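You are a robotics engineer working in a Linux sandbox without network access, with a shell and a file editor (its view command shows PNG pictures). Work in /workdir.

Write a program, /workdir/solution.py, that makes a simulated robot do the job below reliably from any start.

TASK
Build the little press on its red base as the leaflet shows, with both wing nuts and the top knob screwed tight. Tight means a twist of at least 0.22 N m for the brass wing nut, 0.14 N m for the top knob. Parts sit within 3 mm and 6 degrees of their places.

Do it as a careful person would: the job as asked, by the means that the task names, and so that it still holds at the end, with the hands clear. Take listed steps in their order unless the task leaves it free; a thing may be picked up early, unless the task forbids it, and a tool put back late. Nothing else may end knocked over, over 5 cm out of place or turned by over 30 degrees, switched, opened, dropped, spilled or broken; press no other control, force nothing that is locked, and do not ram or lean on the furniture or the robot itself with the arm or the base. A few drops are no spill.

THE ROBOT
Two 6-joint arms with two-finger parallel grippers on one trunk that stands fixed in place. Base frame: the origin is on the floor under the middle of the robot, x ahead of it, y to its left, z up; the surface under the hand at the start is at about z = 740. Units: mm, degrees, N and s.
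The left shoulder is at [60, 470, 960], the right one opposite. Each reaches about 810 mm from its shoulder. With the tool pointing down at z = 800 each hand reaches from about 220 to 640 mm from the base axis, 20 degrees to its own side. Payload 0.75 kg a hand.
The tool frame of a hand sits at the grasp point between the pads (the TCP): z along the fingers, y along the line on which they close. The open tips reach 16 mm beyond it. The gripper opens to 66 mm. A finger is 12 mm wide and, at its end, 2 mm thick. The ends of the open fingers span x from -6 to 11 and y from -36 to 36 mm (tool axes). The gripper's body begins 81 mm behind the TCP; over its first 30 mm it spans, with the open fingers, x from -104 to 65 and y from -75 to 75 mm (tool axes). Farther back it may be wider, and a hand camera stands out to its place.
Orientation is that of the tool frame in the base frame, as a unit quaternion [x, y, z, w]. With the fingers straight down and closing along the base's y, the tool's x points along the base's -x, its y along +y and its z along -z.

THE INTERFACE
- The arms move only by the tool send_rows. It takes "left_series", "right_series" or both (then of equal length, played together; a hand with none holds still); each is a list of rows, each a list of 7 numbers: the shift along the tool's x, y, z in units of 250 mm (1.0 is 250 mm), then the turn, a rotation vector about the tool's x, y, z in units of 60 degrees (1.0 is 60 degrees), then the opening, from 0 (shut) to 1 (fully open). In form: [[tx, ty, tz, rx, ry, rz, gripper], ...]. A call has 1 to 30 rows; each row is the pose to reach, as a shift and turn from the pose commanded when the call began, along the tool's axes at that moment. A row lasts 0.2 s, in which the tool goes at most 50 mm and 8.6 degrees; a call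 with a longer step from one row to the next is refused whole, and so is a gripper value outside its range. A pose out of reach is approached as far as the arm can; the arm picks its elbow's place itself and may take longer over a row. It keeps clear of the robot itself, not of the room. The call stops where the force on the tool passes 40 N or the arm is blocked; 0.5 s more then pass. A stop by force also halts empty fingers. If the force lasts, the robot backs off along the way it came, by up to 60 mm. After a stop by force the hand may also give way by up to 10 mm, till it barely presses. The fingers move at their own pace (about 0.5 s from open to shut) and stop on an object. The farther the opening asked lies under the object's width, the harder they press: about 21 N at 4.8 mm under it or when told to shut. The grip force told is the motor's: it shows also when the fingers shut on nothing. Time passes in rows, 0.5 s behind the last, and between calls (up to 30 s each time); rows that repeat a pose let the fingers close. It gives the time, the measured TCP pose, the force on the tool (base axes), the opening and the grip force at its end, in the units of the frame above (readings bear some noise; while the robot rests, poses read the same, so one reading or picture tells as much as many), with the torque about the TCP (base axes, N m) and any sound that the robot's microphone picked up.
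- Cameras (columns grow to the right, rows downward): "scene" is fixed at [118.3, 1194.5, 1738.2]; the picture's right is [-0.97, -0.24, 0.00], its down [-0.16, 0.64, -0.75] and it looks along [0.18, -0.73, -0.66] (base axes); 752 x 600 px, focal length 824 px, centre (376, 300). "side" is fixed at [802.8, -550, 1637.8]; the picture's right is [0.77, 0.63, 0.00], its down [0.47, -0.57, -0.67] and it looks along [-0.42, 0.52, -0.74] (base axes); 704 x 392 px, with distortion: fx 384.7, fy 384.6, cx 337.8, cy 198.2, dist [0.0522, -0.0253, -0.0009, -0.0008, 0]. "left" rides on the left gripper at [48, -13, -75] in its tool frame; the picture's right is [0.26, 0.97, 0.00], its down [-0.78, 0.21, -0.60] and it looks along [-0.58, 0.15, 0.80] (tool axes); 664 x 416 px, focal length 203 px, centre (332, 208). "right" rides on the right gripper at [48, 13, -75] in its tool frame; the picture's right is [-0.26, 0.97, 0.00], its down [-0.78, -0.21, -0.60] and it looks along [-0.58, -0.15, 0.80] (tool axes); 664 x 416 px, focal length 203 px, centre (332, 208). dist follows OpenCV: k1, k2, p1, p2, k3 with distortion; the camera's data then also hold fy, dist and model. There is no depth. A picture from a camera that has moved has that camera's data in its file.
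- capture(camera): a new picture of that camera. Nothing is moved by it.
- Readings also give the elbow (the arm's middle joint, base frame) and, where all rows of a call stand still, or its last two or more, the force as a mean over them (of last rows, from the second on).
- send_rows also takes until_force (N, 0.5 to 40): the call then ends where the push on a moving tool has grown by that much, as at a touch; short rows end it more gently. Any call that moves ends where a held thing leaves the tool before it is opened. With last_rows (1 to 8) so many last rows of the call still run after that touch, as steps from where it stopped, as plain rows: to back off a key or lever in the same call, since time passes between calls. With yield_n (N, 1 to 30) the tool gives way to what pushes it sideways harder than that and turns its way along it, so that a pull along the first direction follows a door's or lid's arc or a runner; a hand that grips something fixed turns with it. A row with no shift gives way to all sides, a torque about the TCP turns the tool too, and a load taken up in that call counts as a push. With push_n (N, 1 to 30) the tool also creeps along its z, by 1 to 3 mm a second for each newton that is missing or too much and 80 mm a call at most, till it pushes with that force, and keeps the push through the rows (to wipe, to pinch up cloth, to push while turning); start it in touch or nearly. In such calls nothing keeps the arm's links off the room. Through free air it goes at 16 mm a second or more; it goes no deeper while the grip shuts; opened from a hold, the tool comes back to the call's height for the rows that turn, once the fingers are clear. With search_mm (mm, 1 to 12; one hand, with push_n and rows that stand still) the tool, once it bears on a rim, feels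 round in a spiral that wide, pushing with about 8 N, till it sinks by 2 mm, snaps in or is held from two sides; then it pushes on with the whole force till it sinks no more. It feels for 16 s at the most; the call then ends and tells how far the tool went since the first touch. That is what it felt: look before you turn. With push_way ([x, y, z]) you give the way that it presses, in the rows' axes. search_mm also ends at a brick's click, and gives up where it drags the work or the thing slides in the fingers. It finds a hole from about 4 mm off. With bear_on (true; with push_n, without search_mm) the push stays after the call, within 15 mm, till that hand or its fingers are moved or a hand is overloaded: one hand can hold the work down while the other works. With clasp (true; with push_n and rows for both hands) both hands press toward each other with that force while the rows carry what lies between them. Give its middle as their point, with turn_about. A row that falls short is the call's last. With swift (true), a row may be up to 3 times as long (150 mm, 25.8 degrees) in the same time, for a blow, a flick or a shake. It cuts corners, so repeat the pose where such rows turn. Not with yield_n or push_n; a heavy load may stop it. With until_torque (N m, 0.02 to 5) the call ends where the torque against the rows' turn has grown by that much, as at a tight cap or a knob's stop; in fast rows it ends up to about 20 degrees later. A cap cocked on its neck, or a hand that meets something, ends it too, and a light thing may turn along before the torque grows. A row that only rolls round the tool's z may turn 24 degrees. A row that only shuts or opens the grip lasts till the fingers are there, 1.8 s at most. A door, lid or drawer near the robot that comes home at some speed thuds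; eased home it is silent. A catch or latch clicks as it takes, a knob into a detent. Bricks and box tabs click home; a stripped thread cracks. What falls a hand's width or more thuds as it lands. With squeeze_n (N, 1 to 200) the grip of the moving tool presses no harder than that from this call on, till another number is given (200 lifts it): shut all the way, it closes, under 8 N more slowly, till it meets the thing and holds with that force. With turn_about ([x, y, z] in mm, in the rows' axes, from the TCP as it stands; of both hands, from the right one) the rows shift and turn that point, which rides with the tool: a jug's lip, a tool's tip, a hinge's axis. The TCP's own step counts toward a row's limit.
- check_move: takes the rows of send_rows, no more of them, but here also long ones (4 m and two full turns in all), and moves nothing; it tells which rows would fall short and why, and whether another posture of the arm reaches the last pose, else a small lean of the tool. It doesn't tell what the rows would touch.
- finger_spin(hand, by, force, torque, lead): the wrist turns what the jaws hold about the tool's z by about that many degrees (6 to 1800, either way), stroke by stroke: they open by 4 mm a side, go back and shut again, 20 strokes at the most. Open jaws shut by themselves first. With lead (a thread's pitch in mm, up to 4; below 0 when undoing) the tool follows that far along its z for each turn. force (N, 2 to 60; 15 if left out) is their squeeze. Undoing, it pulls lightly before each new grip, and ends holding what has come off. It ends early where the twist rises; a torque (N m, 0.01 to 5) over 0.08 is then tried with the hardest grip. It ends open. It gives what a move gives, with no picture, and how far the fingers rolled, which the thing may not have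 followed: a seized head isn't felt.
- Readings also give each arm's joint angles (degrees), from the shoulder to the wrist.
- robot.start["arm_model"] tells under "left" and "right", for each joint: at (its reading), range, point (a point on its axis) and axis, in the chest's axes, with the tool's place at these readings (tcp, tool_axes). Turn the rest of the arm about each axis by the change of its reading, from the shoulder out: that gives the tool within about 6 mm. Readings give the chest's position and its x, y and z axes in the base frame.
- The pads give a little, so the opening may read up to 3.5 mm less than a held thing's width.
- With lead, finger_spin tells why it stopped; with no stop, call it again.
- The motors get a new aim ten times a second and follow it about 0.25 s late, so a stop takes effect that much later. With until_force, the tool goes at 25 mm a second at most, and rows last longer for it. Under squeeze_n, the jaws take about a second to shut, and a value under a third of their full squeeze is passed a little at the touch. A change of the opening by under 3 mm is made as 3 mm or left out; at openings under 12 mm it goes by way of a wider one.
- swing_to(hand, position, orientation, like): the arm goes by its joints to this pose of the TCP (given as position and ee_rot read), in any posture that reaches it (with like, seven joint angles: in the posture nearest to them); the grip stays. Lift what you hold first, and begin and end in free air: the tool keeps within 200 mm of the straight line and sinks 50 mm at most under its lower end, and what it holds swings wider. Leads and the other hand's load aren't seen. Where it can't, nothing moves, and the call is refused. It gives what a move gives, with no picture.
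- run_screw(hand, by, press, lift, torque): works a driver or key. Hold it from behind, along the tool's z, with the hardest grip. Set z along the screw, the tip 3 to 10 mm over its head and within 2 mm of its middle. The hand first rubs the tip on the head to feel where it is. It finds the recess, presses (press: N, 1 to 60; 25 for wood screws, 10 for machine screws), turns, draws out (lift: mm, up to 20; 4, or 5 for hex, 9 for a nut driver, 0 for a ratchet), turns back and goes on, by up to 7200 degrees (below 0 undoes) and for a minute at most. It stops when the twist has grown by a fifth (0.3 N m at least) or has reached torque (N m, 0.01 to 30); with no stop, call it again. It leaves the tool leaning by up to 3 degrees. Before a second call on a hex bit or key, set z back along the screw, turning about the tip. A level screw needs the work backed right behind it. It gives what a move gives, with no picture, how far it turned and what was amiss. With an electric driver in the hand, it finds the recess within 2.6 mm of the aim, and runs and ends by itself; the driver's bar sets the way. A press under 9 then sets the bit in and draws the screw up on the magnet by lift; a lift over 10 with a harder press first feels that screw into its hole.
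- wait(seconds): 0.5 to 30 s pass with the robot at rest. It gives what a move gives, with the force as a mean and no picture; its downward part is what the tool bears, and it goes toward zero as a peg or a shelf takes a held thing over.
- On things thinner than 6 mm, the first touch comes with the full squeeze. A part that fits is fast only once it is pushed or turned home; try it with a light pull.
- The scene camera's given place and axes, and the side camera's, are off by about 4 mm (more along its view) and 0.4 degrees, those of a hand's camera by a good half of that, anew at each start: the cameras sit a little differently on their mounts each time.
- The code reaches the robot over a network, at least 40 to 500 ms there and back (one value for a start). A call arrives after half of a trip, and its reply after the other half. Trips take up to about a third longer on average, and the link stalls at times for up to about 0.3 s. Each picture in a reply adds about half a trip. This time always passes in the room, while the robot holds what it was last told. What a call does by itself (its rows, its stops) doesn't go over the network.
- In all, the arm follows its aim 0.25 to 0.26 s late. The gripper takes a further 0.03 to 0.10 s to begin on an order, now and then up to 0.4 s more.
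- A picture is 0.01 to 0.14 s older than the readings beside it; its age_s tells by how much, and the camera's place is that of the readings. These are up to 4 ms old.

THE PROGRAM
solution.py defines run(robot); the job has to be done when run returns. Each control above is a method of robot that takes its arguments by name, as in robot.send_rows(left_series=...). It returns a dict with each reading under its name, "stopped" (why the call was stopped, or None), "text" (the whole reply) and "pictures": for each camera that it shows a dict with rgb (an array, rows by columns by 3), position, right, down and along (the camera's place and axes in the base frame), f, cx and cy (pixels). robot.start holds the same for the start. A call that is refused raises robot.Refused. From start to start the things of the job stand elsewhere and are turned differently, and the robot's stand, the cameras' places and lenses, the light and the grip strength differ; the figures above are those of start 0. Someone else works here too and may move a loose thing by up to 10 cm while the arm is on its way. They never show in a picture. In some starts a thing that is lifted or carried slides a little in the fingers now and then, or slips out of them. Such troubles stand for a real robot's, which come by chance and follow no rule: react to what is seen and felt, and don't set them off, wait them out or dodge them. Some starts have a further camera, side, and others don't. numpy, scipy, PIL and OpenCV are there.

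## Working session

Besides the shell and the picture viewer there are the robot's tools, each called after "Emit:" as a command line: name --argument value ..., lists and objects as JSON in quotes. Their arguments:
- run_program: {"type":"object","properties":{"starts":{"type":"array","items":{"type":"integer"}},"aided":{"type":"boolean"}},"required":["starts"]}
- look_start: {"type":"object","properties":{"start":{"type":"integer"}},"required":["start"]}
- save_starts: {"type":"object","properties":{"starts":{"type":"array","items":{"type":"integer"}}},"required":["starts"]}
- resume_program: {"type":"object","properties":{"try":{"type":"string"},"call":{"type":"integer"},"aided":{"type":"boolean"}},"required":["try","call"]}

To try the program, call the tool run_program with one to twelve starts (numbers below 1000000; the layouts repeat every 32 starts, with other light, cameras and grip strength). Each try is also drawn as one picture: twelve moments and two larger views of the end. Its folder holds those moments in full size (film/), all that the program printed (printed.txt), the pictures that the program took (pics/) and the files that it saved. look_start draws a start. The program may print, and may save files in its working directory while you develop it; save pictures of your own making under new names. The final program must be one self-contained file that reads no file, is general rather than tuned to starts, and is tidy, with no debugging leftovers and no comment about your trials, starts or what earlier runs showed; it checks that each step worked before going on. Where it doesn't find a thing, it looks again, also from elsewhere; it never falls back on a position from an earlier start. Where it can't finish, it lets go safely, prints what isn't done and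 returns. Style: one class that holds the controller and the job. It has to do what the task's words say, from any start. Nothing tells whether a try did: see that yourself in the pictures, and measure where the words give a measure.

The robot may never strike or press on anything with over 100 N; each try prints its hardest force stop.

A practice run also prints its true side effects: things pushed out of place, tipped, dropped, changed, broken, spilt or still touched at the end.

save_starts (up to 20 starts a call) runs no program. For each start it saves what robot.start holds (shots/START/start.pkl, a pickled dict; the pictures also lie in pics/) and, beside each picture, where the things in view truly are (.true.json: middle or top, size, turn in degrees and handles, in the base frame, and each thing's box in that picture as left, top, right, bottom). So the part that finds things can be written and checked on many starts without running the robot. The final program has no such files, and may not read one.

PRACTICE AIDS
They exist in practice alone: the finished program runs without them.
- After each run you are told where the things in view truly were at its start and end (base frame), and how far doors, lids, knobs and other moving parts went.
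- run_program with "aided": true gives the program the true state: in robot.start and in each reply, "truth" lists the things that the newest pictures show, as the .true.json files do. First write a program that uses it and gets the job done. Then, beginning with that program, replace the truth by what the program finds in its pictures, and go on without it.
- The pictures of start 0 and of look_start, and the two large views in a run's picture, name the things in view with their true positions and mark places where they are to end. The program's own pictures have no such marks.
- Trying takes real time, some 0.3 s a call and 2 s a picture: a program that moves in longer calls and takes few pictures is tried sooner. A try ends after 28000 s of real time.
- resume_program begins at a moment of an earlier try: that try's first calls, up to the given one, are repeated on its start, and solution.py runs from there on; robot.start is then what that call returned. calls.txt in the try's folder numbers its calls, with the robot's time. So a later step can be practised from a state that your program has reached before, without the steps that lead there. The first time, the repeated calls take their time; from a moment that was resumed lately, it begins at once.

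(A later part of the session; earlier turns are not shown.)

```bash
cd /workdir; cat dev/src/65_hands.py
```

```text
    def bodies(self, *without):
        """The shapes and poses of all that stands on the table."""
        fixed = [(SHAPES[name], pose) for name, pose in (('base', self.base), ('leaflet', self.leaflet))
                 if pose is not None]
        away = (*without, *(arm.held for arm in self.arms))
        return fixed + [(part.kind.shape, part.pose) for part in self.parts if all(part is not it for it in away)]

    def forget(self, part):
        self.parts = [other for other in self.parts if other is not part]

    def travel(self, arm, tool):
        """Takes the tool to a pose through free air, with the other arm out of the way."""
        for other in self.arms:
            if other is not arm:
                self.park(other)
        self.go_round(arm, joints_for(arm, tool))

    def park(self, arm):
        if not arm.parked:
            self.go_round(arm, PARKED * arm.mirror)
            arm.parked = True

    def go_round(self, arm, joints):
        points = finger_points(max(arm.gap, arm.opening * FULL_GAP))
        if arm.held:
            points = np.vstack([points, apply(arm.grip, arm.held.kind.points)])
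        path = find_path(arm, joints, points, height_map(self.bodies())) if room_in_joints(joints) > -8 else None
        if path is None:
            raise RuntimeError('there is no free way')
        arm.parked = False
        self.drive(arm, path, hold=1)

    def slide(self, arm, *goals):
        """Takes the tool through poses along straight lines."""
        path = [arm.joints]
        for goal in goals:
            path += list(straight(arm, tool_pose(arm, path[-1]), goal))
        self.drive(arm, path[1:])

    def back_off(self, arm, away):
        """Draws the tool back along its axis, or upward where the arm cannot do that."""
        tool = tool_pose(arm)
        goals = [tool @ shift(z=-away), shift(z=away) @ tool, tool @ shift(z=-away / 2)]
        self.slide(arm, max(goals, key=lambda goal: room_in_joints(joints_for(arm, goal)) > -7))

    def nudge(self, arm, ways, twist=0.0, point=FINGERTIP):
        """Shifts a point of the tool by each of the ways in turn, and turns it about the upright.

        The sideways part is left to the wrist, whose joints have the least play.
        """
        aim = forward(arm.aim)
        wrist, lever = apply(aim, -HAND[:3, 3]), aim[:3, :3] @ (point + HAND[:3, 3])
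        poses = []
        for way in np.reshape(ways, (-1, 3)):
            spin = (np.radians(twist) * lever + (-way[1], way[0], 0)) / lever[2]
            rise = shift(z=way[2] - np.cross(spin, lever)[2])
            poses.append(rise @ from_twist(np.r_[wrist, np.degrees(spin)]) @ shift(*-wrist) @ aim)
        aims = backward(np.array(poses))
        if np.isnan(aims).any():
            raise RuntimeError('it is out of reach')
        if self.send(arm, aims):
            raise RuntimeError('the arm was stopped on its way')

    @staticmethod
    def miss(arm, goal, point):
        tool = tool_pose(arm)
        return apply(goal, point) - apply(tool, point), to_twist(goal @ inverse(tool))[3:]

    @staticmethod
    def upward_force(arm):
        return arm.reply[arm.side + '_contact_force'][2]

    def bears(self, arm):
        return self.upward_force(arm) > arm.free_force + 4

    def step_down(self, arm, goal, point, depth):
        """One step down, steered toward goal. Returns how far the tool sank."""
        way, spin = self.miss(arm, goal, point)
        self.nudge(arm, (*np.clip(0.7 * way[:2], -2, 2), -depth), 0.6 * spin[2], point)
        sunk = self.miss(arm, goal, point)[0][2] - way[2]
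        if depth > 1 and sunk > 0.7 * depth:
            arm.free_force = np.clip((arm.free_force + self.upward_force(arm)) / 2, 2, 8)
        return sunk

    def settle(self, arm, goal, within, below, point=FINGERTIP):
        """Brings the tool to a pose from above, till a point of it is within so much sideways and in height."""
        touches = 0
        for step in range(14):
            way, spin = self.miss(arm, goal, point)
            aside, loose = np.hypot(*way[:2]), 1 + step / 10 + 0.5 * (touches > 0)
            if (aside < within * loose and abs(spin[2]) < (within + 0.3) * loose
                    and -below - 2.5 * (touches > 0) < way[2] < below * loose):
                return
            if touches > 1 or not -14 < way[2] < below * loose or aside > 7 or np.linalg.norm(spin) > 3:
                self.slide(arm, *[shift(z=up) @ goal for up in ((16, 7) if way[2] > -14 else (7,))])
                touches = 0
            else:
                depth = max(-0.6 * way[2], 0)
                stuck = self.step_down(arm, goal, point, depth) < 0.5 * depth
                touches = touches + 1 if stuck and self.bears(arm) else 0
        raise RuntimeError('the hand does not come to rest in its place')

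    def lower(self, arm, goal, point, slack=0.0):
        """Steers the tool down till it bears on something. Returns how high over goal it stays."""
        while (height := -self.miss(arm, goal, point)[0][2]) > -6 and slack < (3 if self.bears(arm) else 13):
            slack = max(slack + 2.5 - self.step_down(arm, goal, point, 2.5), 0)
        return height

    def wiggle(self, arm, radius, point):
        angles = np.arange(1, 17) * np.pi / 4
        radii = radius * np.minimum(1, np.linspace(0.4, 1.4, 16))
        ways = np.c_[radii * np.cos(angles), radii * np.sin(angles), 0 * angles]
        self.nudge(arm, np.vstack([ways, np.zeros(3)]), 0, point)

    # -------------------------------------------------------------- looking

    def look(self, arm):
        picture = self.robot.capture(camera=arm.side)['pictures'][arm.side]
        arm.joints = backward(inverse(arm.shoulder) @ given_pose(picture) @ inverse(arm.given_mount))
        view = make_view(picture, tool_pose(arm) @ arm.mount)
        hide_fingers(view, arm.mount, arm.gap)
        return view

    def fixed_views(self):
        """Pictures of the cameras in the room, each set right by the base once that is known."""
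        views = []
        for camera in ('scene', 'side'):
            if camera in self.robot.start['pictures']:
                picture = self.robot.capture(camera=camera)['pictures'][camera]
                views.append(make_view(picture, given_pose(picture)))
        return views if self.base is None else self.set_right(views)

    def set_right(self, views):
        sound = []
        for view in views:
            fit = fit_base(view, self.base, spread(10, 10, 4, .3, .3, .3), 25, self.bodies()[2:])
            if fit.quality > 0.25 and fit.weight > 80:
                view.pose = self.base @ inverse(fit.pose) @ view.pose
                sound.append(view)
        return sound

    def survey(self, round_number):
        """Pictures of the whole table, from other places in each round."""
        views = []
        for arm in self.arms:
            self.set_opening(arm, FULL_GAP)
            for joints in SURVEY + ELSEWHERE[round_number % len(ELSEWHERE)]:
                with suppress(RuntimeError):
                    self.travel(arm, tool_pose(arm, joints * arm.mirror))
                    views.append(self.look(arm))
            self.park(arm)
        return views + self.fixed_views()

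    def take_stock(self):
        """Finds the loose parts: those that are still where they were, and the others anew."""
        for round_number in range(len(ELSEWHERE)):
            views = self.survey(round_number)
            if round_number == 0:
                self.leaflet = next(pose for pose in (find_leaflet(views, self.base), self.leaflet) if pose is not None)
                self.parts = [part for part in self.parts if part.seat is not None or self.is_there(part, views)]
            for kind in KINDS.values():
                self.find_missing(kind, views)
            if len(self.parts) == sum(len(kind.seats) for kind in KINDS.values()):
                return

    def is_there(self, part, views):
        others = self.bodies(part)
        fits = [fit_part(view, part.kind, part.pose, spread(1, 1, 1, .5, .5, 1), others)
                for view in nearest_views(views, part.kind, spot_of(part.kind, part.pose), others)]
        return bool(fits) and np.mean([fit.quality for fit in fits]) > 0.35

    def find_missing(self, kind, views):
        missing = len(kind.seats) - sum(part.kind is kind for part in self.parts)
        for place in self.hints(kind, views) if missing else ():
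            if all(np.linalg.norm(apply(part.pose, part.kind.middle)[:2] - place) > 15 for part in self.parts):
                pose, quality = identify(views, kind, place, self.bodies())
                self.parts.append(SimpleNamespace(kind=kind, pose=pose, seat=None, done=False))

    def measure(self, view, part, guesses, slides, doubt):
        """Fits a part to a picture, from its present pose and from the likeliest of the guesses."""
        others = self.bodies(part)
        fit = fit_part(view, part.kind, part.pose, doubt, others)
        for guess in search_shape([view], part.kind.shape, guesses, slides, others)[:2]:
            if np.abs(to_twist(inverse(fit.pose) @ guess)).max() > 2:
                other = fit_part(view, part.kind, guess, 4 * doubt, others)
                if other.sound and other.quality > fit.quality + 0.03:
                    fit = other
        if fit.sound:
            part.pose = fit.pose
        return fit

    def measure_lying(self, arm, part, reach):
        """Measures a part that has been lying about, in whichever way it may have come to lie."""
        view, kind = self.look(arm), part.kind
        fit = self.measure(view, part, [part.pose], level_slides(reach, 1.5), spread(2, 2, 1, 1, 1, 4))
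        other, = fit_resting([view], kind, spot_of(kind, part.pose), reach, self.bodies(part))
        if other.sound and other.quality > fit.quality + 0.03:
            part.pose = other.pose
        elif not fit.sound:
            self.forget(part)
            raise RuntimeError('it is not where it was')

    def measure_held(self, arm, view, *grips):
        """Measures how a part sits in the fingers, in which it may have slid or swung."""
        part, tool = arm.held, tool_pose(arm)
        part.pose = tool @ arm.grip
        swings = np.r_[turn(Y, np.arange(-24, 25, 8)), turn(X, np.array([-18, -12, -6, 6, 12, 18]))]
        guesses = [*shift(*PAD) @ swings @ shift(*-PAD) @ arm.grip, *grips]
        lever = np.kron(np.eye(2), part.pose[:3, :3]) @ carry_over(inverse(arm.grip) @ shift(*PAD))
        doubt = lever @ spread(1.5, .15, 1.5, .7, 1.5, .2 + arm.plan.width / 50) @ lever.T
        self.measure(view, part, tool @ np.array(guesses), level_slides(6, 1) @ tool[:3, [X, Z, Y]].T, doubt)
        arm.grip = inverse(tool) @ part.pose

    def base_error(self, view, others):
        """The move that takes the base from where it is to where this picture has it."""
        fit = fit_shape(view, SHAPES['base'], self.base, spread(.7, .7, .7, .15, .15, .15), others, (3, 2, 2))
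        return fit.pose @ inverse(self.base) if fit.quality > 0.3 else np.eye(4)

    def sight_seat(self, arm, part, place):
        """Measures a part that should be at a place in the press. Returns its offset and the base's error."""
        view, kind = self.look(arm), part.kind
        error = self.base_error(view, self.bodies()[2:])
        part.pose = error @ place @ turn(Z, yaw_of(inverse(place) @ part.pose) if kind.round else 0)
        spins = turn(Z, np.arange(0, 180, 15)) if kind.name == 'nut' else np.eye(4)[None]
        guesses = [shift(z=up) @ part.pose @ spin for up in (0, 6, 12) for spin in spins]
        fit = self.measure(view, part, guesses, level_slides(5, 1), spread(1, 1, 1.5, 1.5, 1.5, 2))
        part.pose = inverse(error) @ part.pose
        if not fit.sound:
            self.forget(part)
            raise RuntimeError('it is not in its place')
        return to_twist(part.pose @ inverse(place) @ shift(*place[:3, 3]))[:3] - place[:3, 3], error

    # -------------------------------------------------------------- taking and setting down

    @staticmethod
    def grasp_pose(plan):
        """The tool pose for a grasp on a part as it lies, with the fingertips clear of the table."""
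        part, level = plan.part, levelled(plan.part) @ plan.grasp
        tool = shift(*apply(part.pose @ plan.grasp, PAD) - apply(level, PAD)) @ level
        lowest = apply(tool, finger_points(np.array(plan.width + part.kind.spare)))[:, 2].min()
        return shift(z=max(TABLE_Z + 1.5 - lowest, 0)) @ tool

    def pick_up(self, plan):
        """Takes a part in the planned grasp. Returns False if it lies otherwise than the plan assumed."""
        arm, part, planned = plan.arm, plan.part, self.grasp_pose(plan)
        self.set_opening(arm, FULL_GAP)
        self.travel(arm, planned @ shift(z=-95 if part.kind.name == 'beam' else -60))
        self.measure_lying(arm, part, 20)
        change = to_twist(inverse(planned) @ self.grasp_pose(plan))
        if np.linalg.norm(change[:3]) > 9 or np.linalg.norm(change[3:]) > 12:
            return False
        self.set_opening(arm, plan.width + part.kind.spare)
        self.slide(arm, self.grasp_pose(plan) @ shift(z=-25))
        self.measure(self.look(arm), part, [part.pose], level_slides(6, 1), spread(2, 2, .7, .7, .7, 4))
        goal = self.grasp_pose(plan)
        self.settle(arm, goal, 1.0, 2.0)
        if tilt_of(part.pose) > 45 and apply(goal, FINGERTIP)[2] < TABLE_Z + 8:
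            self.lower(arm, goal, FINGERTIP)
            self.drive(arm, [arm.joints], ease=True)
        self.set_gap(arm, 0, hold=2)
        if not plan.width - 5 < arm.gap < plan.width + 3 or arm.gap < plan.width / 2:
            self.set_gap(arm, plan.width + part.kind.spare)
            raise RuntimeError('the grip missed')
        untouched = inverse(tool_pose(arm)) @ part.pose
        off = to_twist(shift(*-PAD) @ untouched @ plan.grasp @ shift(*PAD))
        arm.held, arm.plan, plan.origin = part, plan, part.pose
        arm.grip = shift(*PAD) @ from_twist(off * (1, 0, 1, 1, 1, 0)) @ shift(*-PAD) @ inverse(plan.grasp)
        self.slide(arm, shift(z=18) @ tool_pose(arm))
        self.measure_held(arm, self.look(arm), untouched)
        return True

    @staticmethod
    def tool_for(arm, target):
        """The tool pose that puts the held part at target; a round part may stay turned as it is."""
        spin = yaw_of(arm.plan.grasp @ arm.grip) if arm.held.kind.round else 0
        return target @ turn(Z, spin) @ inverse(arm.grip)

    def let_go(self, arm, spare):
        part = arm.held
        part.pose = tool_pose(arm) @ arm.grip
        self.drive(arm, [arm.joints], ease=True)
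        arm.held, arm.free_force = None, 3.5
        self.set_gap(arm, arm.plan.width + spare, hold=1)
        self.back_off(arm, 85 if part.kind.name == 'beam' else 45)

    def set_down(self, arm, target):
        self.travel(arm, shift(z=25) @ self.tool_for(arm, target))
        self.measure_held(arm, self.look(arm))
        goal = self.tool_for(arm, target)
        self.slide(arm, shift(z=6) @ goal)
        self.lower(arm, goal, arm.grip[:3, 3])
        self.let_go(arm, arm.held.kind.spare)

    def relay(self, plan):
        """Sets the held part down on the table, to be taken again in another grasp."""
        self.set_down(plan.arm, plan.target)
        plan.part.pose = plan.rest
        self.measure_lying(plan.arm, plan.part, 20)

    # -------------------------------------------------------------- fitting parts into the press

    def sight_place(self, arm, target):
        """Looks at the held part and at the base. Returns the tool pose that puts the part at target."""
        view = self.look(arm)
        self.measure_held(arm, view)
        error = self.base_error(view, self.bodies()[2:] + [(arm.held.kind.shape, arm.held.pose)])
        return self.tool_for(arm, error @ target)

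    def bring_in(self, plan):
        """Lowers the held part into its place."""
        arm, kind = plan.arm, plan.part.kind
        self.travel(arm, shift(z=kind.entry + 25) @ self.tool_for(arm, plan.target))
        for _ in range(4):
            goal = self.sight_place(arm, plan.target)
            self.slide(arm, *[shift(z=kind.entry + up) @ goal for up in (20, 11)])
            goal = self.sight_place(arm, plan.target)
            point = apply(arm.grip, kind.foot)
            self.settle(arm, shift(z=kind.entry + 6) @ goal, 0.7, 4, point)
            left = self.lower(arm, goal, point)
            for radius in (2, 3.5):
                if left > 2.5:
                    self.wiggle(arm, radius, point)
                    left = self.lower(arm, goal, point, 2)
            if left < 2.5 and (not kind.pitch or self.catch_thread(arm, point)):
                return
            self.slide(arm, shift(z=kind.entry + 12 - max(left, 0)) @ tool_pose(arm))
        raise RuntimeError('it does not go in')

    def catch_thread(self, arm, point):
        """Gives the held part its first turn on the stud, and tries with a light pull whether it holds."""
        tool = tool_pose(arm)
        axis = apply(tool, point)
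        turns = turn(Z, -np.linspace(0, FIRST_TURN, 10)[1:])
        path = joints_for(arm, shift(*axis - (0, 0, 2)) @ turns @ shift(*-axis) @ tool)
        self.drive(arm, path[np.logical_and.accumulate(room_in_joints(path) > -7)], free=False)
        height = apply(tool_pose(arm), point)[2]
        for _ in range(12):
            self.nudge(arm, (0, 0, 3), 0, point)
            if self.upward_force(arm) < -10:
                return True
            if apply(tool_pose(arm), point)[2] > height + 4:
                break
        return False

    def fit_in(self, plan):
        arm, part, kind = plan.arm, plan.part, plan.part.kind
        self.bring_in(plan)
        self.let_go(arm, kind.spare if kind.pitch else min(kind.spare, 16))
        place = plan.target if kind.pitch else shift(z=-kind.drop) @ plan.target
        off, _ = self.sight_seat(arm, part, place)
        turned = 0 if kind.round else abs(yaw_of(inverse(place) @ part.pose))
        if np.hypot(*off[:2]) > 3 or abs(off[2]) > 3.5 or max(tilt_of(part.pose), turned) > 6:
            raise RuntimeError('it does not sit right')
        part.pose = place @ turn(Z, yaw_of(inverse(place) @ part.pose) if kind.round else 0)
        part.seat, part.done = plan.seat, not kind.pitch
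        self.shunned[kind.name][:] = 0
```

```bash
cd /workdir; cat dev/src/70_job.py
```

```text
    # -------------------------------------------------------------- screwing

    def driver_pose(self, part, axis_at, gap):
        """The arm and tool pose, as upright as reach allows, from which the wrist can turn a part."""
        layers, choices = height_map(self.bodies(part)), []
        for arm in self.arms:
            toward = axis_at - arm.shoulder[:3, 3]
            bearing = np.degrees(np.arctan2(toward[1], toward[0]))
            for lean in np.arange(0, 41, 2.0):
                rise = 0.33 * lean if part.kind.name == 'nut' else 0
                tool = shift(*axis_at + (0, 0, rise)) @ turn(Z, bearing) @ turn(Y, -lean) @ DOWN @ shift(z=-10)
                joints = np.tile(joints_for(arm, tool), (9, 1))
                joints[:, 5] = np.linspace(-160, 160, 9)
                if room_in_joints(joints[4]) > 2:
                    clear = arm_clearance(arm, joints, finger_points(gap) - (0, 0, 8), layers).min()
                    choices.append((lean + 30 * (clear < 0), lean, arm, tool_pose(arm, joints[4])))
        if not choices:
            raise RuntimeError('it is out of reach')
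        return min(choices, key=lambda choice: choice[0])[1:]

    def turn_wrist(self, arm, posture, roll, first=False, **options):
        """Rolls the wrist to an angle, with first only once the fingers have moved."""
        self.send(arm, [arm.aim] * first + [np.r_[posture, roll]], **options)
        return arm.reply['stopped']

    @staticmethod
    def twist(arm):
        """The torque with which the wrist tightens, in N m."""
        return -np.dot(arm.reply[arm.side + '_ft_torque'], tool_pose(arm)[:3, Z])

    def take_over(self, arm, tool, part, gap, roll):
        """Brings the open fingers round a part on its stud. Returns the motors' aims but for the roll."""
        self.set_opening(arm, gap)
        tool = tool @ turn(Z, roll)
        self.travel(arm, tool @ shift(z=-32))
        off, error = self.sight_seat(arm, part, part.pose)
        self.slide(arm, error @ tool @ shift(z=-8))
        self.settle(arm, error @ tool, 1.0, 1.5, np.array([0, 0, 10.0]))
        return arm.aim[:5].copy()

    def tighten(self, arm, posture, target, last):
        """Rolls on in small steps while the twist grows. Returns the greatest twist."""
        twists = [0.0]
        while arm.aim[5] < last and sum(twists[-2:]) < 2 * target and twists[-1] < target + 0.06:
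            self.turn_wrist(arm, posture, arm.aim[5] + 3.5)
            twists.append(self.twist(arm))
            if len(twists) > 7 and max(twists[-4:]) < 0.12:
                break
        return max(np.convolve(twists + [0], (0.5, 0.5), 'valid').max(), twists[-1] - 0.06)

    def screw_nut(self, part, seat):
        """Runs a wing nut down with the fingers set like a fork beside its boss, and tightens it."""
        lean, arm, tool = self.driver_pose(part, seat[:3, 3] + (0, 0, 11), 56)
        wings = yaw_of(inverse(tool) @ part.pose)
        posture = self.take_over(arm, tool, part, 56, wrap(wings + 75, 180) - 75)
        free = yaw_of(inverse(tool) @ part.pose)
        for _ in range(20):
            start = wrap(free + 75, 180) - 75
            self.set_opening(arm, 56)
            self.turn_wrist(arm, posture, start, True)
            self.set_opening(arm, 26)
            self.turn_wrist(arm, posture, max(start, min(start + 60, -70)), True)
            while arm.aim[5] < 100 and self.turn_wrist(arm, posture, 105, until_torque=0.12):
                if self.tighten(arm, posture, TIGHT['nut'], 166) >= TIGHT['nut']:
                    self.turn_wrist(arm, posture, arm.joints[5] - 12)
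                    return arm
            free = arm.joints[5] - 50
            self.turn_wrist(arm, posture, arm.joints[5] - 8)
        raise RuntimeError('it does not come tight')

    def screw_knob(self, part, seat):
        """Runs the knob down in a light grip, which slips when it seats, and tightens it in a hard one."""
        lean, arm, tool = self.driver_pose(part, seat[:3, 3] + (0, 0, 20), 40)
        swing = np.interp(lean, (6, 20), (150, 45))
        posture = self.take_over(arm, tool, part, 40, -swing)
        turns = 5.0
        for _ in range(12):
            for _ in range(round(turns * 180 / swing)):
                self.stroke(arm, posture, -swing, 8)
                self.turn_wrist(arm, posture, swing)
            turns = 0.8
            self.stroke(arm, posture, -30, 200)
            if self.tighten(arm, posture, TIGHT['knob'], 45) >= TIGHT['knob']:
                self.set_gap(arm, 40)
                return arm
        self.set_gap(arm, 40)
        raise RuntimeError('it does not come tight')

    def stroke(self, arm, posture, roll, squeeze):
        """Lets go of the knob, rolls back and grips it anew."""
        self.set_opening(arm, 40)
        self.turn_wrist(arm, posture, roll, True, squeeze_n=200)
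        self.set_gap(arm, 0, squeeze_n=squeeze)

    def screw_down(self, part):
        seat = self.base @ part.kind.seats[part.seat]
        arm = (self.screw_nut if part.kind.name == 'nut' else self.screw_knob)(part, seat)
        self.back_off(arm, 40)
        off, _ = self.sight_seat(arm, part, seat)
        part.pose = seat @ turn(Z, yaw_of(inverse(seat) @ part.pose))
        if off[2] > 3.5:
            raise RuntimeError('it is not down on its seat')
        part.done = True

    # -------------------------------------------------------------- planning

    def loose(self, kind):
        return [part for part in self.parts if part.kind is kind and part.seat is None]

    def open_seats(self, kind):
        taken = [part.seat for part in self.parts if part.kind is kind]
        return [number for number in range(len(kind.seats)) if number not in taken]

    def start_costs(self, part, layers):
        kind = part.kind
        costs = grasp_costs(self.arms, kind, levelled(part)[None], kind.spare, 15, layers)[0]
        return costs + kind.costs + self.shunned[kind.name]

    def plan_direct(self, part, number, layers):
        """The best move that takes a part straight to a seat, and the costs at both its ends."""
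        goals, at_goals = goal_costs(self.arms, part.kind, self.base @ part.kind.seats[number], layers)
        at_start = self.start_costs(part, layers)
        upright = 0 if tilt_of(part.pose) < 12 else np.inf
        plan = plan_leg(self.arms, part, at_start, goals, goals, at_goals + upright)
        plan.seat = number
        return plan, at_start, at_goals

    def plan_relay(self, part, at_start, at_goals, layers):
        relays = relay_costs(self.arms, part.kind, at_goals, layers, tilt_of(part.pose) < 12)
        return plan_leg(self.arms, part, at_start, *relays) if len(relays[0]) else SimpleNamespace(cost=np.inf)

    def plan_fitting(self, kind):
        """The next move for a part of this kind, toward the seat that is hardest to get at."""
        press = height_map(self.bodies(*[part for part in self.parts if part.seat is None]))
        number = max(self.open_seats(kind),
                     key=lambda number: goal_costs(self.arms, kind, self.base @ kind.seats[number], press)[1].min())
        choices = []
        for part in self.loose(kind):
            layers = height_map(self.bodies(part))
            choices.append((*self.plan_direct(part, number, layers), layers))
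        best = min((choice[0] for choice in choices), key=lambda plan: plan.cost)
        for plan, at_start, at_goals, layers in sorted(choices, key=lambda choice: choice[1].min()):
            if RELAY_COST + at_start.min() + at_goals.min() + 0.5 < best.cost:
                best = min(best, self.plan_relay(plan.part, at_start, at_goals, layers), key=lambda plan: plan.cost)
        if not np.isfinite(best.cost):
            raise RuntimeError('no grasp can be found for it')
        return best

    def plan_ahead(self, kind):
        """A move that sets aside a part of a later step which the growing press would shut in, or None."""
        kinds = list(KINDS.values())
        for step in range(kinds.index(kind) + 1, len(kinds)):
            press = [(earlier.shape, self.base @ seat) for earlier in kinds[:step] for seat in earlier.seats]
            gone = [part for part in self.parts if part.kind in kinds[:step]]
            for part in self.loose(kinds[step]):
                then = height_map(self.bodies(part, *gone) + press)
                direct, at_start, at_goals = self.plan_direct(part, 0, then)
                now = self.start_costs(part, height_map(self.bodies(part)))
                if direct.cost < 10 or not (np.minimum(at_start, 30) > now + 3).any():
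                    continue
                later = min(direct.cost, self.plan_relay(part, at_start, at_goals, then).cost)
                if later > 12:
                    plan = self.plan_relay(part, now, at_goals, height_map(self.bodies(part) + press))
                    if plan.cost < min(later - 4, 25):
                        return plan
        return None

    def shun(self, plan):
        """Makes a grasp that has failed, and those like it, dearer."""
        kind = plan.part.kind
        apart = to_twist(inverse(plan.grasp) @ kind.grasps)
        like = np.exp(-np.square(apart / np.repeat([15, 25], 3)).sum(1))
        self.shunned[kind.name][[arm is plan.arm for arm in self.arms]] += 2.5 * like

    # -------------------------------------------------------------- the job

    def get_bearings(self):
        views = [make_view(picture, given_pose(picture)) for picture in self.robot.start['pictures'].values()]
        for arm in self.arms:
            self.park(arm)
        fixed = self.fixed_views()
        self.base = find_base(fixed)
        if self.base is None:
            self.base = find_base(views + fixed + [self.look(arm) for arm in self.arms])
        if self.base is None:
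            self.base = find_base(self.survey(0))
        if self.base is None:
            raise RuntimeError('the base is nowhere to be seen')
        self.leaflet = self.base @ shift(225)
        self.leaflet = next(pose for pose in (find_leaflet(self.set_right(fixed) or fixed, self.base), self.leaflet)
                            if pose is not None)
        for arm in self.arms:
            self.calibrate_on_base(arm)
        self.take_stock()

    def undone(self):
        """The kinds of part that are not yet all in place, in the leaflet's order."""
        return [kind for kind in KINDS.values()
                if sum(part.kind is kind and part.done for part in self.parts) < len(kind.seats)]

    def advance(self, kind):
        """Makes the next move of the step for this kind of part."""
        for part in self.parts:
            if part.seat is not None and not part.done:
                return self.screw_down(part)
        if not self.loose(kind):
            raise RuntimeError('it is nowhere to be seen')
        plan = self.plan_ahead(kind) or self.plan_fitting(kind)
        try:
            if self.pick_up(plan):
                (self.relay if plan.seat is None else self.fit_in)(plan)
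        except RuntimeError:
            if any(part is plan.part for part in self.parts):
                self.shun(plan)
            raise

    def withdraw(self):
        """Puts back what the hands hold and takes them clear."""
        for arm in self.arms:
            if arm.held:
                with suppress(RuntimeError):
                    self.slide(arm, shift(z=arm.held.kind.entry + 15) @ tool_pose(arm))
                with suppress(RuntimeError):
                    self.set_down(arm, arm.plan.origin)
            if not arm.parked:
                with suppress(RuntimeError):
                    if not arm.held and arm.opening == 0:
                        self.set_gap(arm, arm.gap + 10, squeeze_n=200)
                    self.back_off(arm, 40)
                self.park(arm)

    def build(self):
        self.get_bearings()
        setbacks = 0
        for _ in range(MOST_MOVES):
            if not self.undone() or setbacks > MOST_SETBACKS:
                return
            kind = self.undone()[0]
            try:
                self.advance(kind)
            except RuntimeError as trouble:
                print(f'{kind.name}: {trouble}')
                setbacks += 1
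                self.withdraw()
                self.take_stock()

    def run(self):
        try:
            self.build()
        except (RuntimeError, self.robot.Refused) as trouble:
            print(f'Cannot go on: {trouble}')
        with suppress(RuntimeError, self.robot.Refused):
            self.withdraw()
        names = [kind.name for kind in self.undone()]
        print('Not done: ' + ', '.join(names) if names else 'The press is built.')


def run(robot):
    PressBuilder(robot).run()
```

```bash
cd /workdir; cat dev/devrun.py; cat dev/dbg.py dev/common.py dev/show.py dev/t17.py; cat solution.py; ls runs
```

```text
import os
os.environ['OMP_NUM_THREADS']='1'; os.environ['OPENBLAS_NUM_THREADS']='1'
from dbg import *
import copy, traceback
cv2.setNumThreads(1)
class Proxy:
    def __init__(s,robot): s.r=robot; s.n=0; s.start=robot.start; s.Refused=robot.Refused; s.truth=robot.start.get('truth'); s.last=robot.start; s.t=0; s.calls=[]
    def __getattr__(s,name):
        f=getattr(s.r,name)
        def call(**kw):
            r=f(**kw); s.n+=1
            if r.get('truth'): s.truth=r['truth']
            if 'time_s' in r: s.t=r['time_s']
            if name!='capture': s.last=r
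            s.calls.append((s.n,name,kw,{k:v for k,v in r.items() if k not in('pictures',)}))
            if r.get('stopped'): print('   STOPPED',s.n,r['stopped'])
            if 'sound' in r.get('text','') or 'heard' in r.get('text',''): print('   SOUND',s.n,[l for l in r['text'].split('\n') if 'sound' in l or 'heard' in l])
            return r
        return call
def short(T): return '[%.1f %.1f %.1f yaw %.1f tilt %.1f]'%(*T[:3,3],yaw_of(T),tilt_of(T))
class Dev(PressBuilder):
    def __init__(s,robot,resume=None):
        p=Proxy(robot); s.verbose=1
        if resume:
            st=pickle.load(open(f'/workdir/runs/{resume}.pkl','rb')); p.n=st.pop('n'); s.__dict__.update(st); s.robot=p
            for part in s.parts: part.kind=KINDS[part.kind]
            for a in s.arms: a.free_force=getattr(a,'free_force',3.5)
        else: super().__init__(p)
        os.makedirs('views',exist_ok=True); s.lastview=None
    def say(s,*a): print('%d %.0fs'%(s.robot.n,s.robot.t),*a,flush=True)
    def checkpoint(s,name):
        kinds=[p.kind for p in s.parts]
        for p in s.parts: p.kind=p.kind.name
        st={k:v for k,v in s.__dict__.items() if k not in('robot','lastview','verbose')}; st['n']=s.robot.n
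        pickle.dump(st,open(f'ck_{name}.pkl','wb'))
        for p,k in zip(s.parts,kinds): p.kind=k
        s.say('CHECKPOINT',name)
    def keep(s,view,arm,fits):
        d=dict(rgb=cv2.imencode('.png',view.rgb)[1],hidden=cv2.imencode('.png',view.hidden)[1],focal=view.focal,centre=view.centre,size=view.size,pose=view.pose,white=view.white,fits=fits,
               bodies=[('base',s.base)]+[(p.kind.name,p.pose) for p in s.parts],truth=s.robot.truth)
        if arm: d.update(side=arm.side,gap=arm.gap,mount=arm.mount,joints=arm.joints,tool=tool_pose(arm),held=arm.held and arm.held.kind.name,grip=arm.grip)
        pickle.dump(d,open('views/%04d.pkl'%view.n,'wb'))
    def look(s,arm):
        v=super().look(arm); v.n=s.robot.n; v.arm=arm; v.fits=[]; s.keep(v,arm,[]); return v
    def fixed_look(s,cam):
        p=s.robot.capture(camera=cam)['pictures'][cam]; v=make_view(p,given_pose(p)); v.n=s.robot.n; v.fits=[]; v.arm=None; s.keep(v,None,[]); return v
    def nearest_truth(s,name,pose):
        c=[t for t in s.robot.truth or [] if NAMES.get(t['name'])==name]
        if not c: return None
        return min(c,key=lambda t:np.linalg.norm(true_pose(t)[:3,3]-pose[:3,3]))
    def tell(s,name,pose):
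        t=s.nearest_truth(name,pose)
        if not t: return ''
        return 'true %s y%d t%d z%s'%(np.array(t['centre']).astype(int),t['yaw'],t['tilt'],np.array(t['foot_top_z']).astype(int))
    def measure(s,view,part,doubt,search=0.,**kw):
        before=part.pose; f=super().measure(view,part,doubt,search,**kw)
        view.fits.append((part.kind.name,before,f.pose,f.quality)); s.keep(view,view.arm,view.fits)
        if s.verbose: s.say('  fit',part.kind.name,'q%.2f w%d'%(f.quality,f.weight),short(f.pose),'moved',to_twist(inverse(before)@f.pose).round(1),s.tell(part.kind.name,f.pose))
        return f
    def sight_base(s,arm,view,others=()):
        before=view.pose; n=len(arm.sightings); f=super().sight_base(arm,view,others)
        view.fits.append(('base',s.base,f.pose,f.quality)); s.keep(view,view.arm,view.fits)
        s.say('  base',arm.side,'q%.2f w%d'%(f.quality,f.weight),'pred',to_twist(inverse(s.base)@before@inverse(view.pose)@f.pose).round(1),'post',to_twist(inverse(s.base)@f.pose).round(1),len(arm.sightings)>n)
        return f
    def settle(s,arm,goal,within,below,point=FINGERTIP):
        s.trace=(goal,point,[])
        try: super().settle(arm,goal,within,below,point)
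        finally:
            if s.verbose>1: s.say('  settle',' '.join(s.trace[2]),s.miss(arm,goal,point)[1].round(1),'elbow %d'%arm.joints[2])
            s.trace=None
    def lower(s,arm,goal,point,slack=0.):
        s.trace=(goal,point,[]); r=super().lower(arm,goal,point,slack)
        if s.verbose>1: s.say('  lower',' '.join(s.trace[2]),s.miss(arm,goal,point)[1].round(1))
        s.trace=None; return r
    def slide(s,arm,*a,**k):
        super().slide(arm,*a,**k)
        if getattr(s,'trace',None): s.trace[2].append('S(%.1f %.1f %.1f)'%(*-s.miss(arm,*s.trace[:2])[0],))
    def nudge(s,arm,*a,**k):
        super().nudge(arm,*a,**k)
        if getattr(s,'trace',None): s.trace[2].append('(%.1f %.1f %.1f|%.0f)'%(*-s.miss(arm,*s.trace[:2])[0],arm.reply[arm.side+'_contact_force'][2]))
    def wiggle(s,arm,*a,**k):
        z=tool_pose(arm)[2,3]; super().wiggle(arm,*a,**k); s.say('  wiggle sank %.1f'%(z-tool_pose(arm)[2,3]))
    def note(s,view,f):
        view.fits.append(('base',s.base,f.pose,f.quality)); s.keep(view,view.arm,view.fits)
        s.say('  base q%.2f w%d'%(f.quality,f.weight),to_twist(inverse(s.base)@f.pose).round(1))
    def plan_for(s,name,places,relays=True):
        kind=KINDS[name]; layers=height_map([b for b in s.bodies(*[p for p in s.parts if not p.placed])])
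        place=max(places,key=lambda p:grasp_costs(s.arms,kind,p@kind.turns,8,kind.lift,layers,3.5).min()); goals=place@kind.turns; plans=[]
        for part in s.parts:
            if part.kind is kind and not part.placed:
                layers=height_map(s.bodies(part)); plans.append(plan_carry(s.arms,part,goals,grasp_costs(s.arms,kind,goals,8,kind.lift,layers,3.5),layers,relays))
        p=min(plans,key=lambda p:p.cost); p.place=place
        s.say('PLAN',name,p.arm.side,'cost %.1f'%p.cost,'final',p.final,'lean %d %d'%(180-tilt_of(p.part.pose@p.grasp),180-tilt_of(p.target@p.grasp)),short(p.part.pose),'->',short(p.target))
        return p
    def set_gap(s,arm,gap,**kw):
        super().set_gap(arm,gap,**kw)
        if s.verbose: s.say('  gap',round(gap,1),'->',arm.gap,'force',arm.reply[arm.side+'_grasp_force'])
    def start_with_truth(s):
        st=s.robot.start; views=[make_view(p,given_pose(p)) for p in st['pictures'].values()]
        s.base,_=find_base(views); s.leaflet=s.base@shift(350,0,0)@turn(Z,-90); T={}
        for t in st['truth']: T[tuple(t['centre'])]=t
        for a in s.arms: s.park(a)
        views=[s.fixed_look(c) for c in('scene','side') if c in st['pictures']]
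        for t in s.robot.truth: T[tuple(t['centre'])]=t
        s.base,_=find_base(views)
        f=max((fit_shape(v,SHAPES['base'],s.base,spread(10,10,.1,.1,.1,.1),search=15) for v in views),key=lambda f:f.quality)
        s.base=shift(*f.pose[:2,3],TABLE_Z); s.say('base',s.base[:2,3],f.quality)
        s.parts=[SimpleNamespace(kind=KINDS[NAMES[t['name']]],pose=true_pose(t),shunned=0,placed=False) for t in T.values() if NAMES.get(t['name']) in KINDS]
        s.say(len(s.parts),'parts')
    def resync(s,arm):
        s.take_readings(arm,s.robot.start if 'left_position' in s.robot.start else s.robot.wait(seconds=.5)); arm.aim=arm.joints+joint_play(arm.joints)[0]; arm.parked=False
    def state(s,arm,text=''):
        r=arm.reply; T=tool_pose(arm); s.say(text,'tip',apply(inverse(s.base)@T,FINGERTIP).round(1),'yaw %.1f'%yaw_of(T),'lag',(arm.aim-arm.joints).round(1),'F',r[arm.side+'_contact_force'],'T',r[arm.side+'_ft_torque'],'gap',arm.gap)
    def finish(s):
        pickle.dump(s.robot.calls,open('calls.pkl','wb'))
def guarded(d,f):
    try: f(d)
    except Exception: traceback.print_exc(file=__import__('sys').stdout)
    d.finish()
import pickle, glob, time, json
import press
from press import *
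from common import load, truth, sheet, gam, plot
np.set_printoptions(suppress=True,linewidth=200,precision=2)
def logs(*names): return [r for n in names for r in pickle.load(open(f'/workdir/runs/{n}/log.pkl','rb'))]
def campose(p): return from_axes(p['position'],[p[a] for a in('right','down','along')])
def nominal_mount(h):
    s=1 if h=='left' else -1
    return from_axes([47.6,-12.5*s,-75],np.array([[.2563*s,-.7756,-.5769],[.9666,.2056*s,.153*s],[0,-.5968,.8024]]).T)
def overlay(view,items,others=(),scale=3,crop=None,pad=12,g=.7,text=None):
    B=inverse(view.pose); items=[(s,B@T) for s,T in items]; others=[(s,B@T) for s,T in others]
    pts=[expected_edges(view,sh,T,[o for o in items if o[1] is not T]+others,most=4000).pixels for sh,T in items]; u=np.vstack(pts) if pts else np.zeros((0,2))
    if crop is None: crop=np.r_[np.maximum(u.min(0)-pad,0),np.minimum(u.max(0)+pad,view.size)].astype(int) if len(u) else (0,0,*view.size)
    crop=np.array(crop)
    im=gam(view.rgb[crop[1]:crop[3],crop[0]:crop[2]],g)
    if scale>20: scale=scale/max(im.shape[:2])
    im=cv2.resize(im,None,fx=scale,fy=scale,interpolation=cv2.INTER_CUBIC)
    for k,p in enumerate(pts):
        for q in (p-crop[:2]+.5)*scale-.5: cv2.circle(im,(int(q[0]*4),int(q[1]*4)),4,[(0,255,0),(0,255,255),(0,90,255),(255,0,255)][k%4],-1,cv2.LINE_AA,2)
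    if text: cv2.putText(im,text,(4,14),0,.5,(255,255,255),3); cv2.putText(im,text,(4,14),0,.5,(0,0,200),1)
    return im
NAMES={'drain plate':'plate','stave panel':'stave','press hoop':'hoop','press beam':'beam','hand wheel':'wheel','brass wing nut':'nut','top knob':'knob','leaflet':'leaflet'}
def true_pose(t):
    c=np.array(t['centre'],float); R=turn(Z,t['yaw']); k=NAMES[t['name']]
    if k=='nut':
        R=R@turn(X,t['tilt']); return shift(*c)@R@shift(z=-11.5)
    return shift(*c)@R@shift(z=-t['size'][2]/2 if t['tilt'] or t['foot_top_z'][0]!=740 else 740-c[2])
def load_view(run,n):
    d=pickle.load(open(f'/workdir/runs/{run}/views/%04d.pkl'%n,'rb')); v=SimpleNamespace(**d); v.rgb=cv2.imdecode(d['rgb'],1); v.hidden=cv2.imdecode(d['hidden'],0); v.n=n
    add_tones(v); return v
def view_numbers(run): return sorted(int(f[-8:-4]) for f in glob.glob(f'/workdir/runs/{run}/views/*.pkl'))
import pickle, json, glob, cv2, numpy as np
def load(i): return pickle.load(open(f'/workdir/shots/{i}/start.pkl','rb'))
def truth(i):
    T={}
    for f in glob.glob(f'/workdir/shots/{i}/pics/*.true.json'):
        for t in json.load(open(f))['things']:
            T[(t['name'],tuple(t['centre']))]=t
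    return [T[k] for k in sorted(T)]
def proj(c,P):
    P=np.asarray(P,float)-c['position']
    x=P@c['right'];y=P@c['down'];z=P@c['along']
    x=x/z;y=y/z
    if 'dist' in c:
        k1,k2,p1,p2,k3=c['dist'];r2=x*x+y*y
        d=1+k1*r2+k2*r2*r2+k3*r2**3
        x,y=x*d+2*p1*x*y+p2*(r2+2*x*x),y*d+p1*(r2+2*y*y)+2*p2*x*y
    return np.stack([c['f']*x+c['cx'],c.get('fy',c['f'])*y+c['cy']],-1)
def ortho(c,x0,x1,y0,y1,z,res):
    xs=np.arange(x1,x0,-res);ys=np.arange(y1,y0,-res)
    X,Y=np.meshgrid(xs,ys,indexing='ij')
    uv=proj(c,np.stack([X,Y,np.full_like(X,z,dtype=float)],-1)).astype(np.float32)
    return cv2.remap(c['rgb'],uv[...,0],uv[...,1],cv2.INTER_CUBIC)
def sheet(ims,cols,path,scale=1):
    ims=[cv2.resize(i,None,fx=scale,fy=scale,interpolation=cv2.INTER_CUBIC) if scale!=1 else i for i in ims]
    h=max(i.shape[0] for i in ims);w=max(i.shape[1] for i in ims)
    ims=[cv2.copyMakeBorder(np.ascontiguousarray(i),0,h-i.shape[0],0,w-i.shape[1],cv2.BORDER_CONSTANT) for i in ims]
    while len(ims)%cols: ims.append(np.zeros_like(ims[0]))
    cv2.imwrite('/workdir/view/'+path,np.vstack([np.hstack(ims[i:i+cols]) for i in range(0,len(ims),cols)])[...,::-1])
def gam(im,g=0.7): return (255*(im/255.)**g).astype(np.uint8)
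COL=[(220,30,30),(30,120,220),(30,160,30),(230,140,0),(150,50,200),(0,170,170),(120,80,30),(230,80,170),(90,90,90),(160,160,0),(0,0,0),(0,0,160)]
def plot(series,title='',W=630,H=480,lines=False):
    im=np.full((H,W,3),255,np.uint8); A=np.vstack([np.c_[s[0],s[1]] for s in series if len(s[0])]); lo,hi=A.min(0),A.max(0); pad=(hi-lo)*.06+1e-6; lo-=pad; hi+=pad
    px=lambda x,y:(int(45+(x-lo[0])/(hi[0]-lo[0])*(W-50)),int(H-22-(y-lo[1])/(hi[1]-lo[1])*(H-26)))
    for a in(0,1):
        st=10**np.floor(np.log10((hi[a]-lo[a])/4)); st*=max(k for k in(1,2,5) if st*k<=(hi[a]-lo[a])/4)
        for t in np.arange(np.ceil(lo[a]/st)*st,hi[a],st):
            p,q=(px(t,lo[1]),px(t,hi[1])) if a==0 else (px(lo[0],t),px(hi[0],t)); cv2.line(im,p,q,(220,220,220))
            cv2.putText(im,'%g'%round(t,4),(p[0]-10,H-6) if a==0 else (2,p[1]+4),0,.4,(0,0,0))
    for k,s in enumerate(series):
        c=COL[(s[2] if len(s)>2 else k)%12]; P=[px(x,y) for x,y in zip(s[0],s[1])]
        for p in P: cv2.circle(im,p,3,c,-1 if len(s)<4 or s[3] else 1,cv2.LINE_AA)
        if lines and P: cv2.polylines(im,[np.array(P)],False,c,1,cv2.LINE_AA)
    cv2.putText(im,title,(60,16),0,.55,(0,0,0)); return im
from dbg import *
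import sys
# show.py run n1 n2 ... [raw] [full] [cols=3] [size=600]
run=sys.argv[1]; opt=dict(a.split('=') if '=' in a else (a,1) for a in sys.argv[2:] if not a[0].isdigit()); N=view_numbers(run); ns=[]
for a in sys.argv[2:]:
    if a[0].isdigit(): lo,hi=(a.split('-')*2)[:2]; ns+=[n for n in N if int(lo)<=n<=int(hi)]
ims=[]
for n in ns:
    v=load_view(run,n); items=[(SHAPES[f[0]],f[2]) for f in v.fits if f[0] in SHAPES]
    if 'guess' in opt: items=[(SHAPES[f[0]],f[1]) for f in v.fits if f[0] in SHAPES]
    others=[(SHAPES[k],T) for k,T in v.bodies if not any(k==f[0] and np.linalg.norm(T[:3,3]-f[2][:3,3])<15 for f in v.fits)]
    if 'all' in opt: items+=others; others=[]
    crop=(0,0,*v.size) if 'full' in opt else (tuple(map(int,opt['crop'].split(','))) if 'crop' in opt else None)
    if 'raw' in opt and crop is None and items:
        u=np.vstack([expected_edges(v,sh,inverse(v.pose)@T,[]).pixels for sh,T in items]); crop=np.r_[np.maximum(u.min(0)-12,0),np.minimum(u.max(0)+12,v.size)].astype(int) if len(u) else None
    ims.append(overlay(v,[] if 'raw' in opt else items,others,int(opt.get('size',600)),crop,text='%d '%n+' '.join('%s %.2f'%(f[0],f[3]) for f in v.fits)))
sheet(ims,int(opt.get('cols',3)),opt.get('out','a')+'.png')
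from dbg import *
import sys
B=pickle.load(open('bases.pkl','rb'))
def arm(side,s): 
    sh=shift(60,470*s,960); return SimpleNamespace(side=side,shoulder=sh,stand=sh,offsets=np.zeros(6))
arms=[arm('left',1),arm('right',-1)]
for i in map(int,sys.argv[1:]):
    base=B[i]@shift(4,0,0); t0=time.time()
    parts=[SimpleNamespace(kind=KINDS[NAMES[t['name']]],pose=true_pose(t),shunned=0,placed=False) for t in truth(i) if NAMES.get(t['name']) in KINDS]
    fixed=[(SHAPES['base'],base),(SHAPES['leaflet'],base@shift(350,0,0)@turn(Z,-90))]
    places=[('plate',[base@shift(z=14)])]+[('stave',[base@turn(Z,72*k)@shift(50,0,14) for k in range(5)])]+[('hoop',[base@shift(z=93)]),('beam',[base@shift(z=74)@turn(Z,90)]),('nut',[base@shift(0,y,152) for y in(-88,88)]),('wheel',[base@shift(z=167)]),('knob',[base@shift(z=186)])]
    out=[]
    for name,P in places:
        kind=KINDS[name]
        while P:
            best=None
            layers=height_map(fixed+[(p.kind.shape,p.pose) for p in parts if p.placed])
            Q=max(P,key=lambda p:grasp_costs(arms,kind,p@kind.turns,8,kind.lift,layers,3.5).min())
            for relays in (False,True):
              for part in parts:
                if part.kind is not kind or part.placed: continue
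                layers=height_map(fixed+[(p.kind.shape,p.pose) for p in parts if p is not part])
                goals=Q@kind.turns; ag=grasp_costs(arms,kind,goals,8,kind.lift,layers,3.5)
                pl=plan_carry(arms,part,goals,ag,layers,relays)
                if best is None or pl.cost<best.cost: best=pl
              if best.cost<RELAY_COST+3: break
            if not np.isfinite(best.cost): out.append(name+' FAIL goal %.1f start %s'%(ag.min(),[(p.pose[:2,3].round(),grasp_costs(arms,kind,p.pose[None],kind.spare,35,height_map(fixed+[(o.kind.shape,o.pose) for o in parts if o is not p])).min().round(1)) for p in parts if p.kind is kind and not p.placed])); break
            lean=lambda T:round(180-tilt_of(T@best.grasp))
            out.append('%s%s %s %.1f(%d,%d)'%(name,'' if best.final else '~',best.arm.side[0],best.cost,lean(best.part.pose),lean(best.target)))
            best.part.pose=best.rest
            if best.final:
                best.part.placed=True; P=[p for p in P if np.linalg.norm(p[:3,3]-best.target[:3,3])>1]
                if name=='hoop': best.part.pose=base@shift(z=70)
    print(i,base[:2,3],'%.0fs'%(time.time()-t0),'; '.join(out),flush=True)
import sys; sys.path.insert(0,'/workdir/dev')
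from devrun import *
def roll(d,arm,to,first=False,**k):
    aim=arm.aim.copy(); aim[5]=to; return d.send(arm,[arm.aim]*first+[aim],quick_roll=True,**k)
def tq(arm):
    return -np.dot(arm.reply[arm.side+'_ft_torque'],tool_pose(arm)[:3,2])
def about(p,a): return shift(*p)@turn(Z,a)@shift(*-p)
def driver(arm,p,lean,depth,r):
    w=p-arm.shoulder[:3,3]; T=shift(*p)@turn(Z,np.degrees(np.arctan2(w[1],w[0])))@turn(Y,-lean)@DOWN@shift(z=-depth)
    j=joints_for(arm,T); j[5]=r; return tool_pose(arm,j)
def put_on(d,name,place,tests):
    while True:
        plan=d.plan_for(name,[place]); 
        if plan.final: plan.grasp=plan.grasp@shift(2.6,0,2)
        d.pick_up(plan)
        if plan.final: break
        d.set_down(plan)
    arm=plan.arm
    d.travel(arm,shift(z=25)@plan.target@inverse(arm.grip)); goal=d.sight_place(arm,plan.target)
    d.slide(arm,shift(z=20)@goal,shift(z=14)@goal); goal=d.sight_place(arm,plan.target); target=plan.target
    for angle in tests:
        point=arm.grip[:3,3]
        d.settle(arm,shift(z=7)@goal,.6,4,point); d.lower(arm,goal,point); d.state(arm,'down'); d.sight_place(arm,target)
        if angle:
            T=tool_pose(arm); c=apply(T,point)
            d.drive(arm,joints_for(arm,shift(z=-2)@about(c,-np.linspace(0,angle,angle//7+2)[1:])@T),free=False); d.state(arm,'turned %d'%angle); d.sight_place(arm,target)
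            target=target@turn(Z,-angle); goal=target@inverse(arm.grip)
        z=tool_pose(arm)[2,3]
        for k in range(8):
            d.nudge(arm,(0,0,4),0,point); d.state(arm,'pull')
            if tool_pose(arm)[2,3]>z+2.5: break
        goal=d.sight_place(arm,target); t=d.nearest_truth(name,target)
        if t['foot_top_z'][0]<place[2,3]+2: d.say('ENGAGED'); break
    part=plan.part; d.let_go(arm,plan.width+16,35); part.pose=target; part.placed=True; d.measure(d.look(arm),part,spread(1,1,2,.5,.5,8)); return part,arm
def nut(d):
    part,arm=put_on(d,'nut',d.base@shift(0,-88,153),(0,15,15,30,40))
    lean=25; p=apply(d.base,(0,-88,148.5+16*np.sin(np.radians(lean))+4)); d.set_opening(arm,26)
    T=driver(arm,p,lean,12,0); wing=wrap(np.degrees(np.arctan2(T[1,1],T[0,1]))-yaw_of(part.pose),180)-30
    d.travel(arm,shift(z=40)@driver(arm,p,lean,12,wrap(wing+20,180)-80)); point=np.array([0,0,12.])
    for stroke in range(22):
        entry=wrap(wing+20,180)-80; T=driver(arm,p,lean,12,entry)
        up=joints_for(arm,shift(z=34)@tool_pose(arm)) if stroke else arm.joints; back=joints_for(arm,shift(z=34)@T)
        d.drive(arm,[up]); d.drive(arm,[back],quick_roll=True,free=False)
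        d.drive(arm,[joints_for(arm,shift(z=10)@T),joints_for(arm,shift(z=1)@T)]); d.say('miss',d.miss(arm,T,point)[0].round(1))
        way=d.miss(arm,T,point)[0]
        if np.abs(way).max()>1.5: d.step_down(arm,T,point,max(-way[2],0)); d.say('miss',d.miss(arm,T,point)[0].round(1))
        why=roll(d,arm,100,until_torque=.12); d.state(arm,'stroke %d %.2f'%(stroke,tq(arm))); wing=arm.joints[5]
        if stroke%2==0 or why: d.look(arm); d.say(d.tell('nut',part.pose))
        if why:
            while arm.aim[5]<167 and tq(arm)<1.0:
                roll(d,arm,arm.aim[5]+4); d.state(arm,'tight %.2f roll %.1f'%(tq(arm),arm.joints[5])); wing=arm.joints[5]
            d.look(arm); d.say(d.tell('nut',part.pose))
            if tq(arm)>.6: break
            roll(d,arm,arm.joints[5]-8)
    roll(d,arm,arm.joints[5]-8); d.slide(arm,shift(z=50)@tool_pose(arm)); d.measure(d.look(arm),part,spread(1,1,6,.5,.5,30))
def top(d):
    beam=d.base@shift(z=74)@turn(Z,90)
    while True:
        plan=d.plan_for('wheel',[beam@shift(z=96)]); d.pick_up(plan)
        if plan.final: break
        d.set_down(plan)
    d.bring_in(plan,13.5,(0,0,0)); d.let_go(plan.arm,26); plan.part.placed=True; d.measure(d.look(plan.arm),plan.part,spread(2,2,2,1,1,4)); d.checkpoint('wheel')
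    part,arm=put_on(d,'knob',beam@shift(z=114),(0,15,15,20)); d.checkpoint('knobon')
    for arm,lean,strokes,half in ((d.arms[1],30,5,35),(d.arms[0],0,12,150)):
        p=apply(part.pose,(0,0,16.5)); d.set_opening(arm,40); T=driver(arm,p,lean,10,-half); point=np.array([0,0,10.])
        d.travel(arm,shift(z=30)@T); d.measure(d.look(arm),part,spread(1,1,2,.5,.5,8)); d.settle(arm,T,1,1.5,point)
        for stroke in range(strokes):
            d.set_opening(arm,0); why=roll(d,arm,half,True,squeeze_n=8 if lean else 6); d.state(arm,'stroke %d %.2f'%(stroke,tq(arm))); t=tq(arm)
            d.look(arm); d.say(d.tell('knob',part.pose),arm.reply[arm.side+'_grasp_force'])
            d.set_opening(arm,38); roll(d,arm,-half,True)
            if not lean: d.nudge(arm,(0,0,-.8))
            if t>.13 and not lean: break
        if not lean:
            for sq in (6,10,14,200):
                d.set_opening(arm,0); d.send(arm,[arm.aim],hold=1,squeeze_n=sq)
                for k in range(7):
                    roll(d,arm,arm.aim[5]+7); d.state(arm,'tight sq %d %.2f roll %.1f'%(sq,tq(arm),arm.joints[5]))
                d.look(arm); d.say(d.tell('knob',part.pose),arm.reply[arm.side+'_grasp_force'])
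                d.set_gap(arm,38)
        d.send(arm,[arm.aim],squeeze_n=200); d.slide(arm,shift(z=50)@tool_pose(arm))
def job(d):
    d.verbose=2
    nut(d); d.checkpoint('nutdone'); top(d)
def run(robot): guarded(Dev(robot,'016_start0/ck_beam'),job)
003_start5
004_start0
005_start0
006_start0
006_start11
006_start14
006_start5
007_start0
008_start0
009_start0
010_start0
011_start0
012_start0
013_start0
014_start0
015_start0
016_start0
017_start0
018_start0
019_start0
020_start0
021_start0
```

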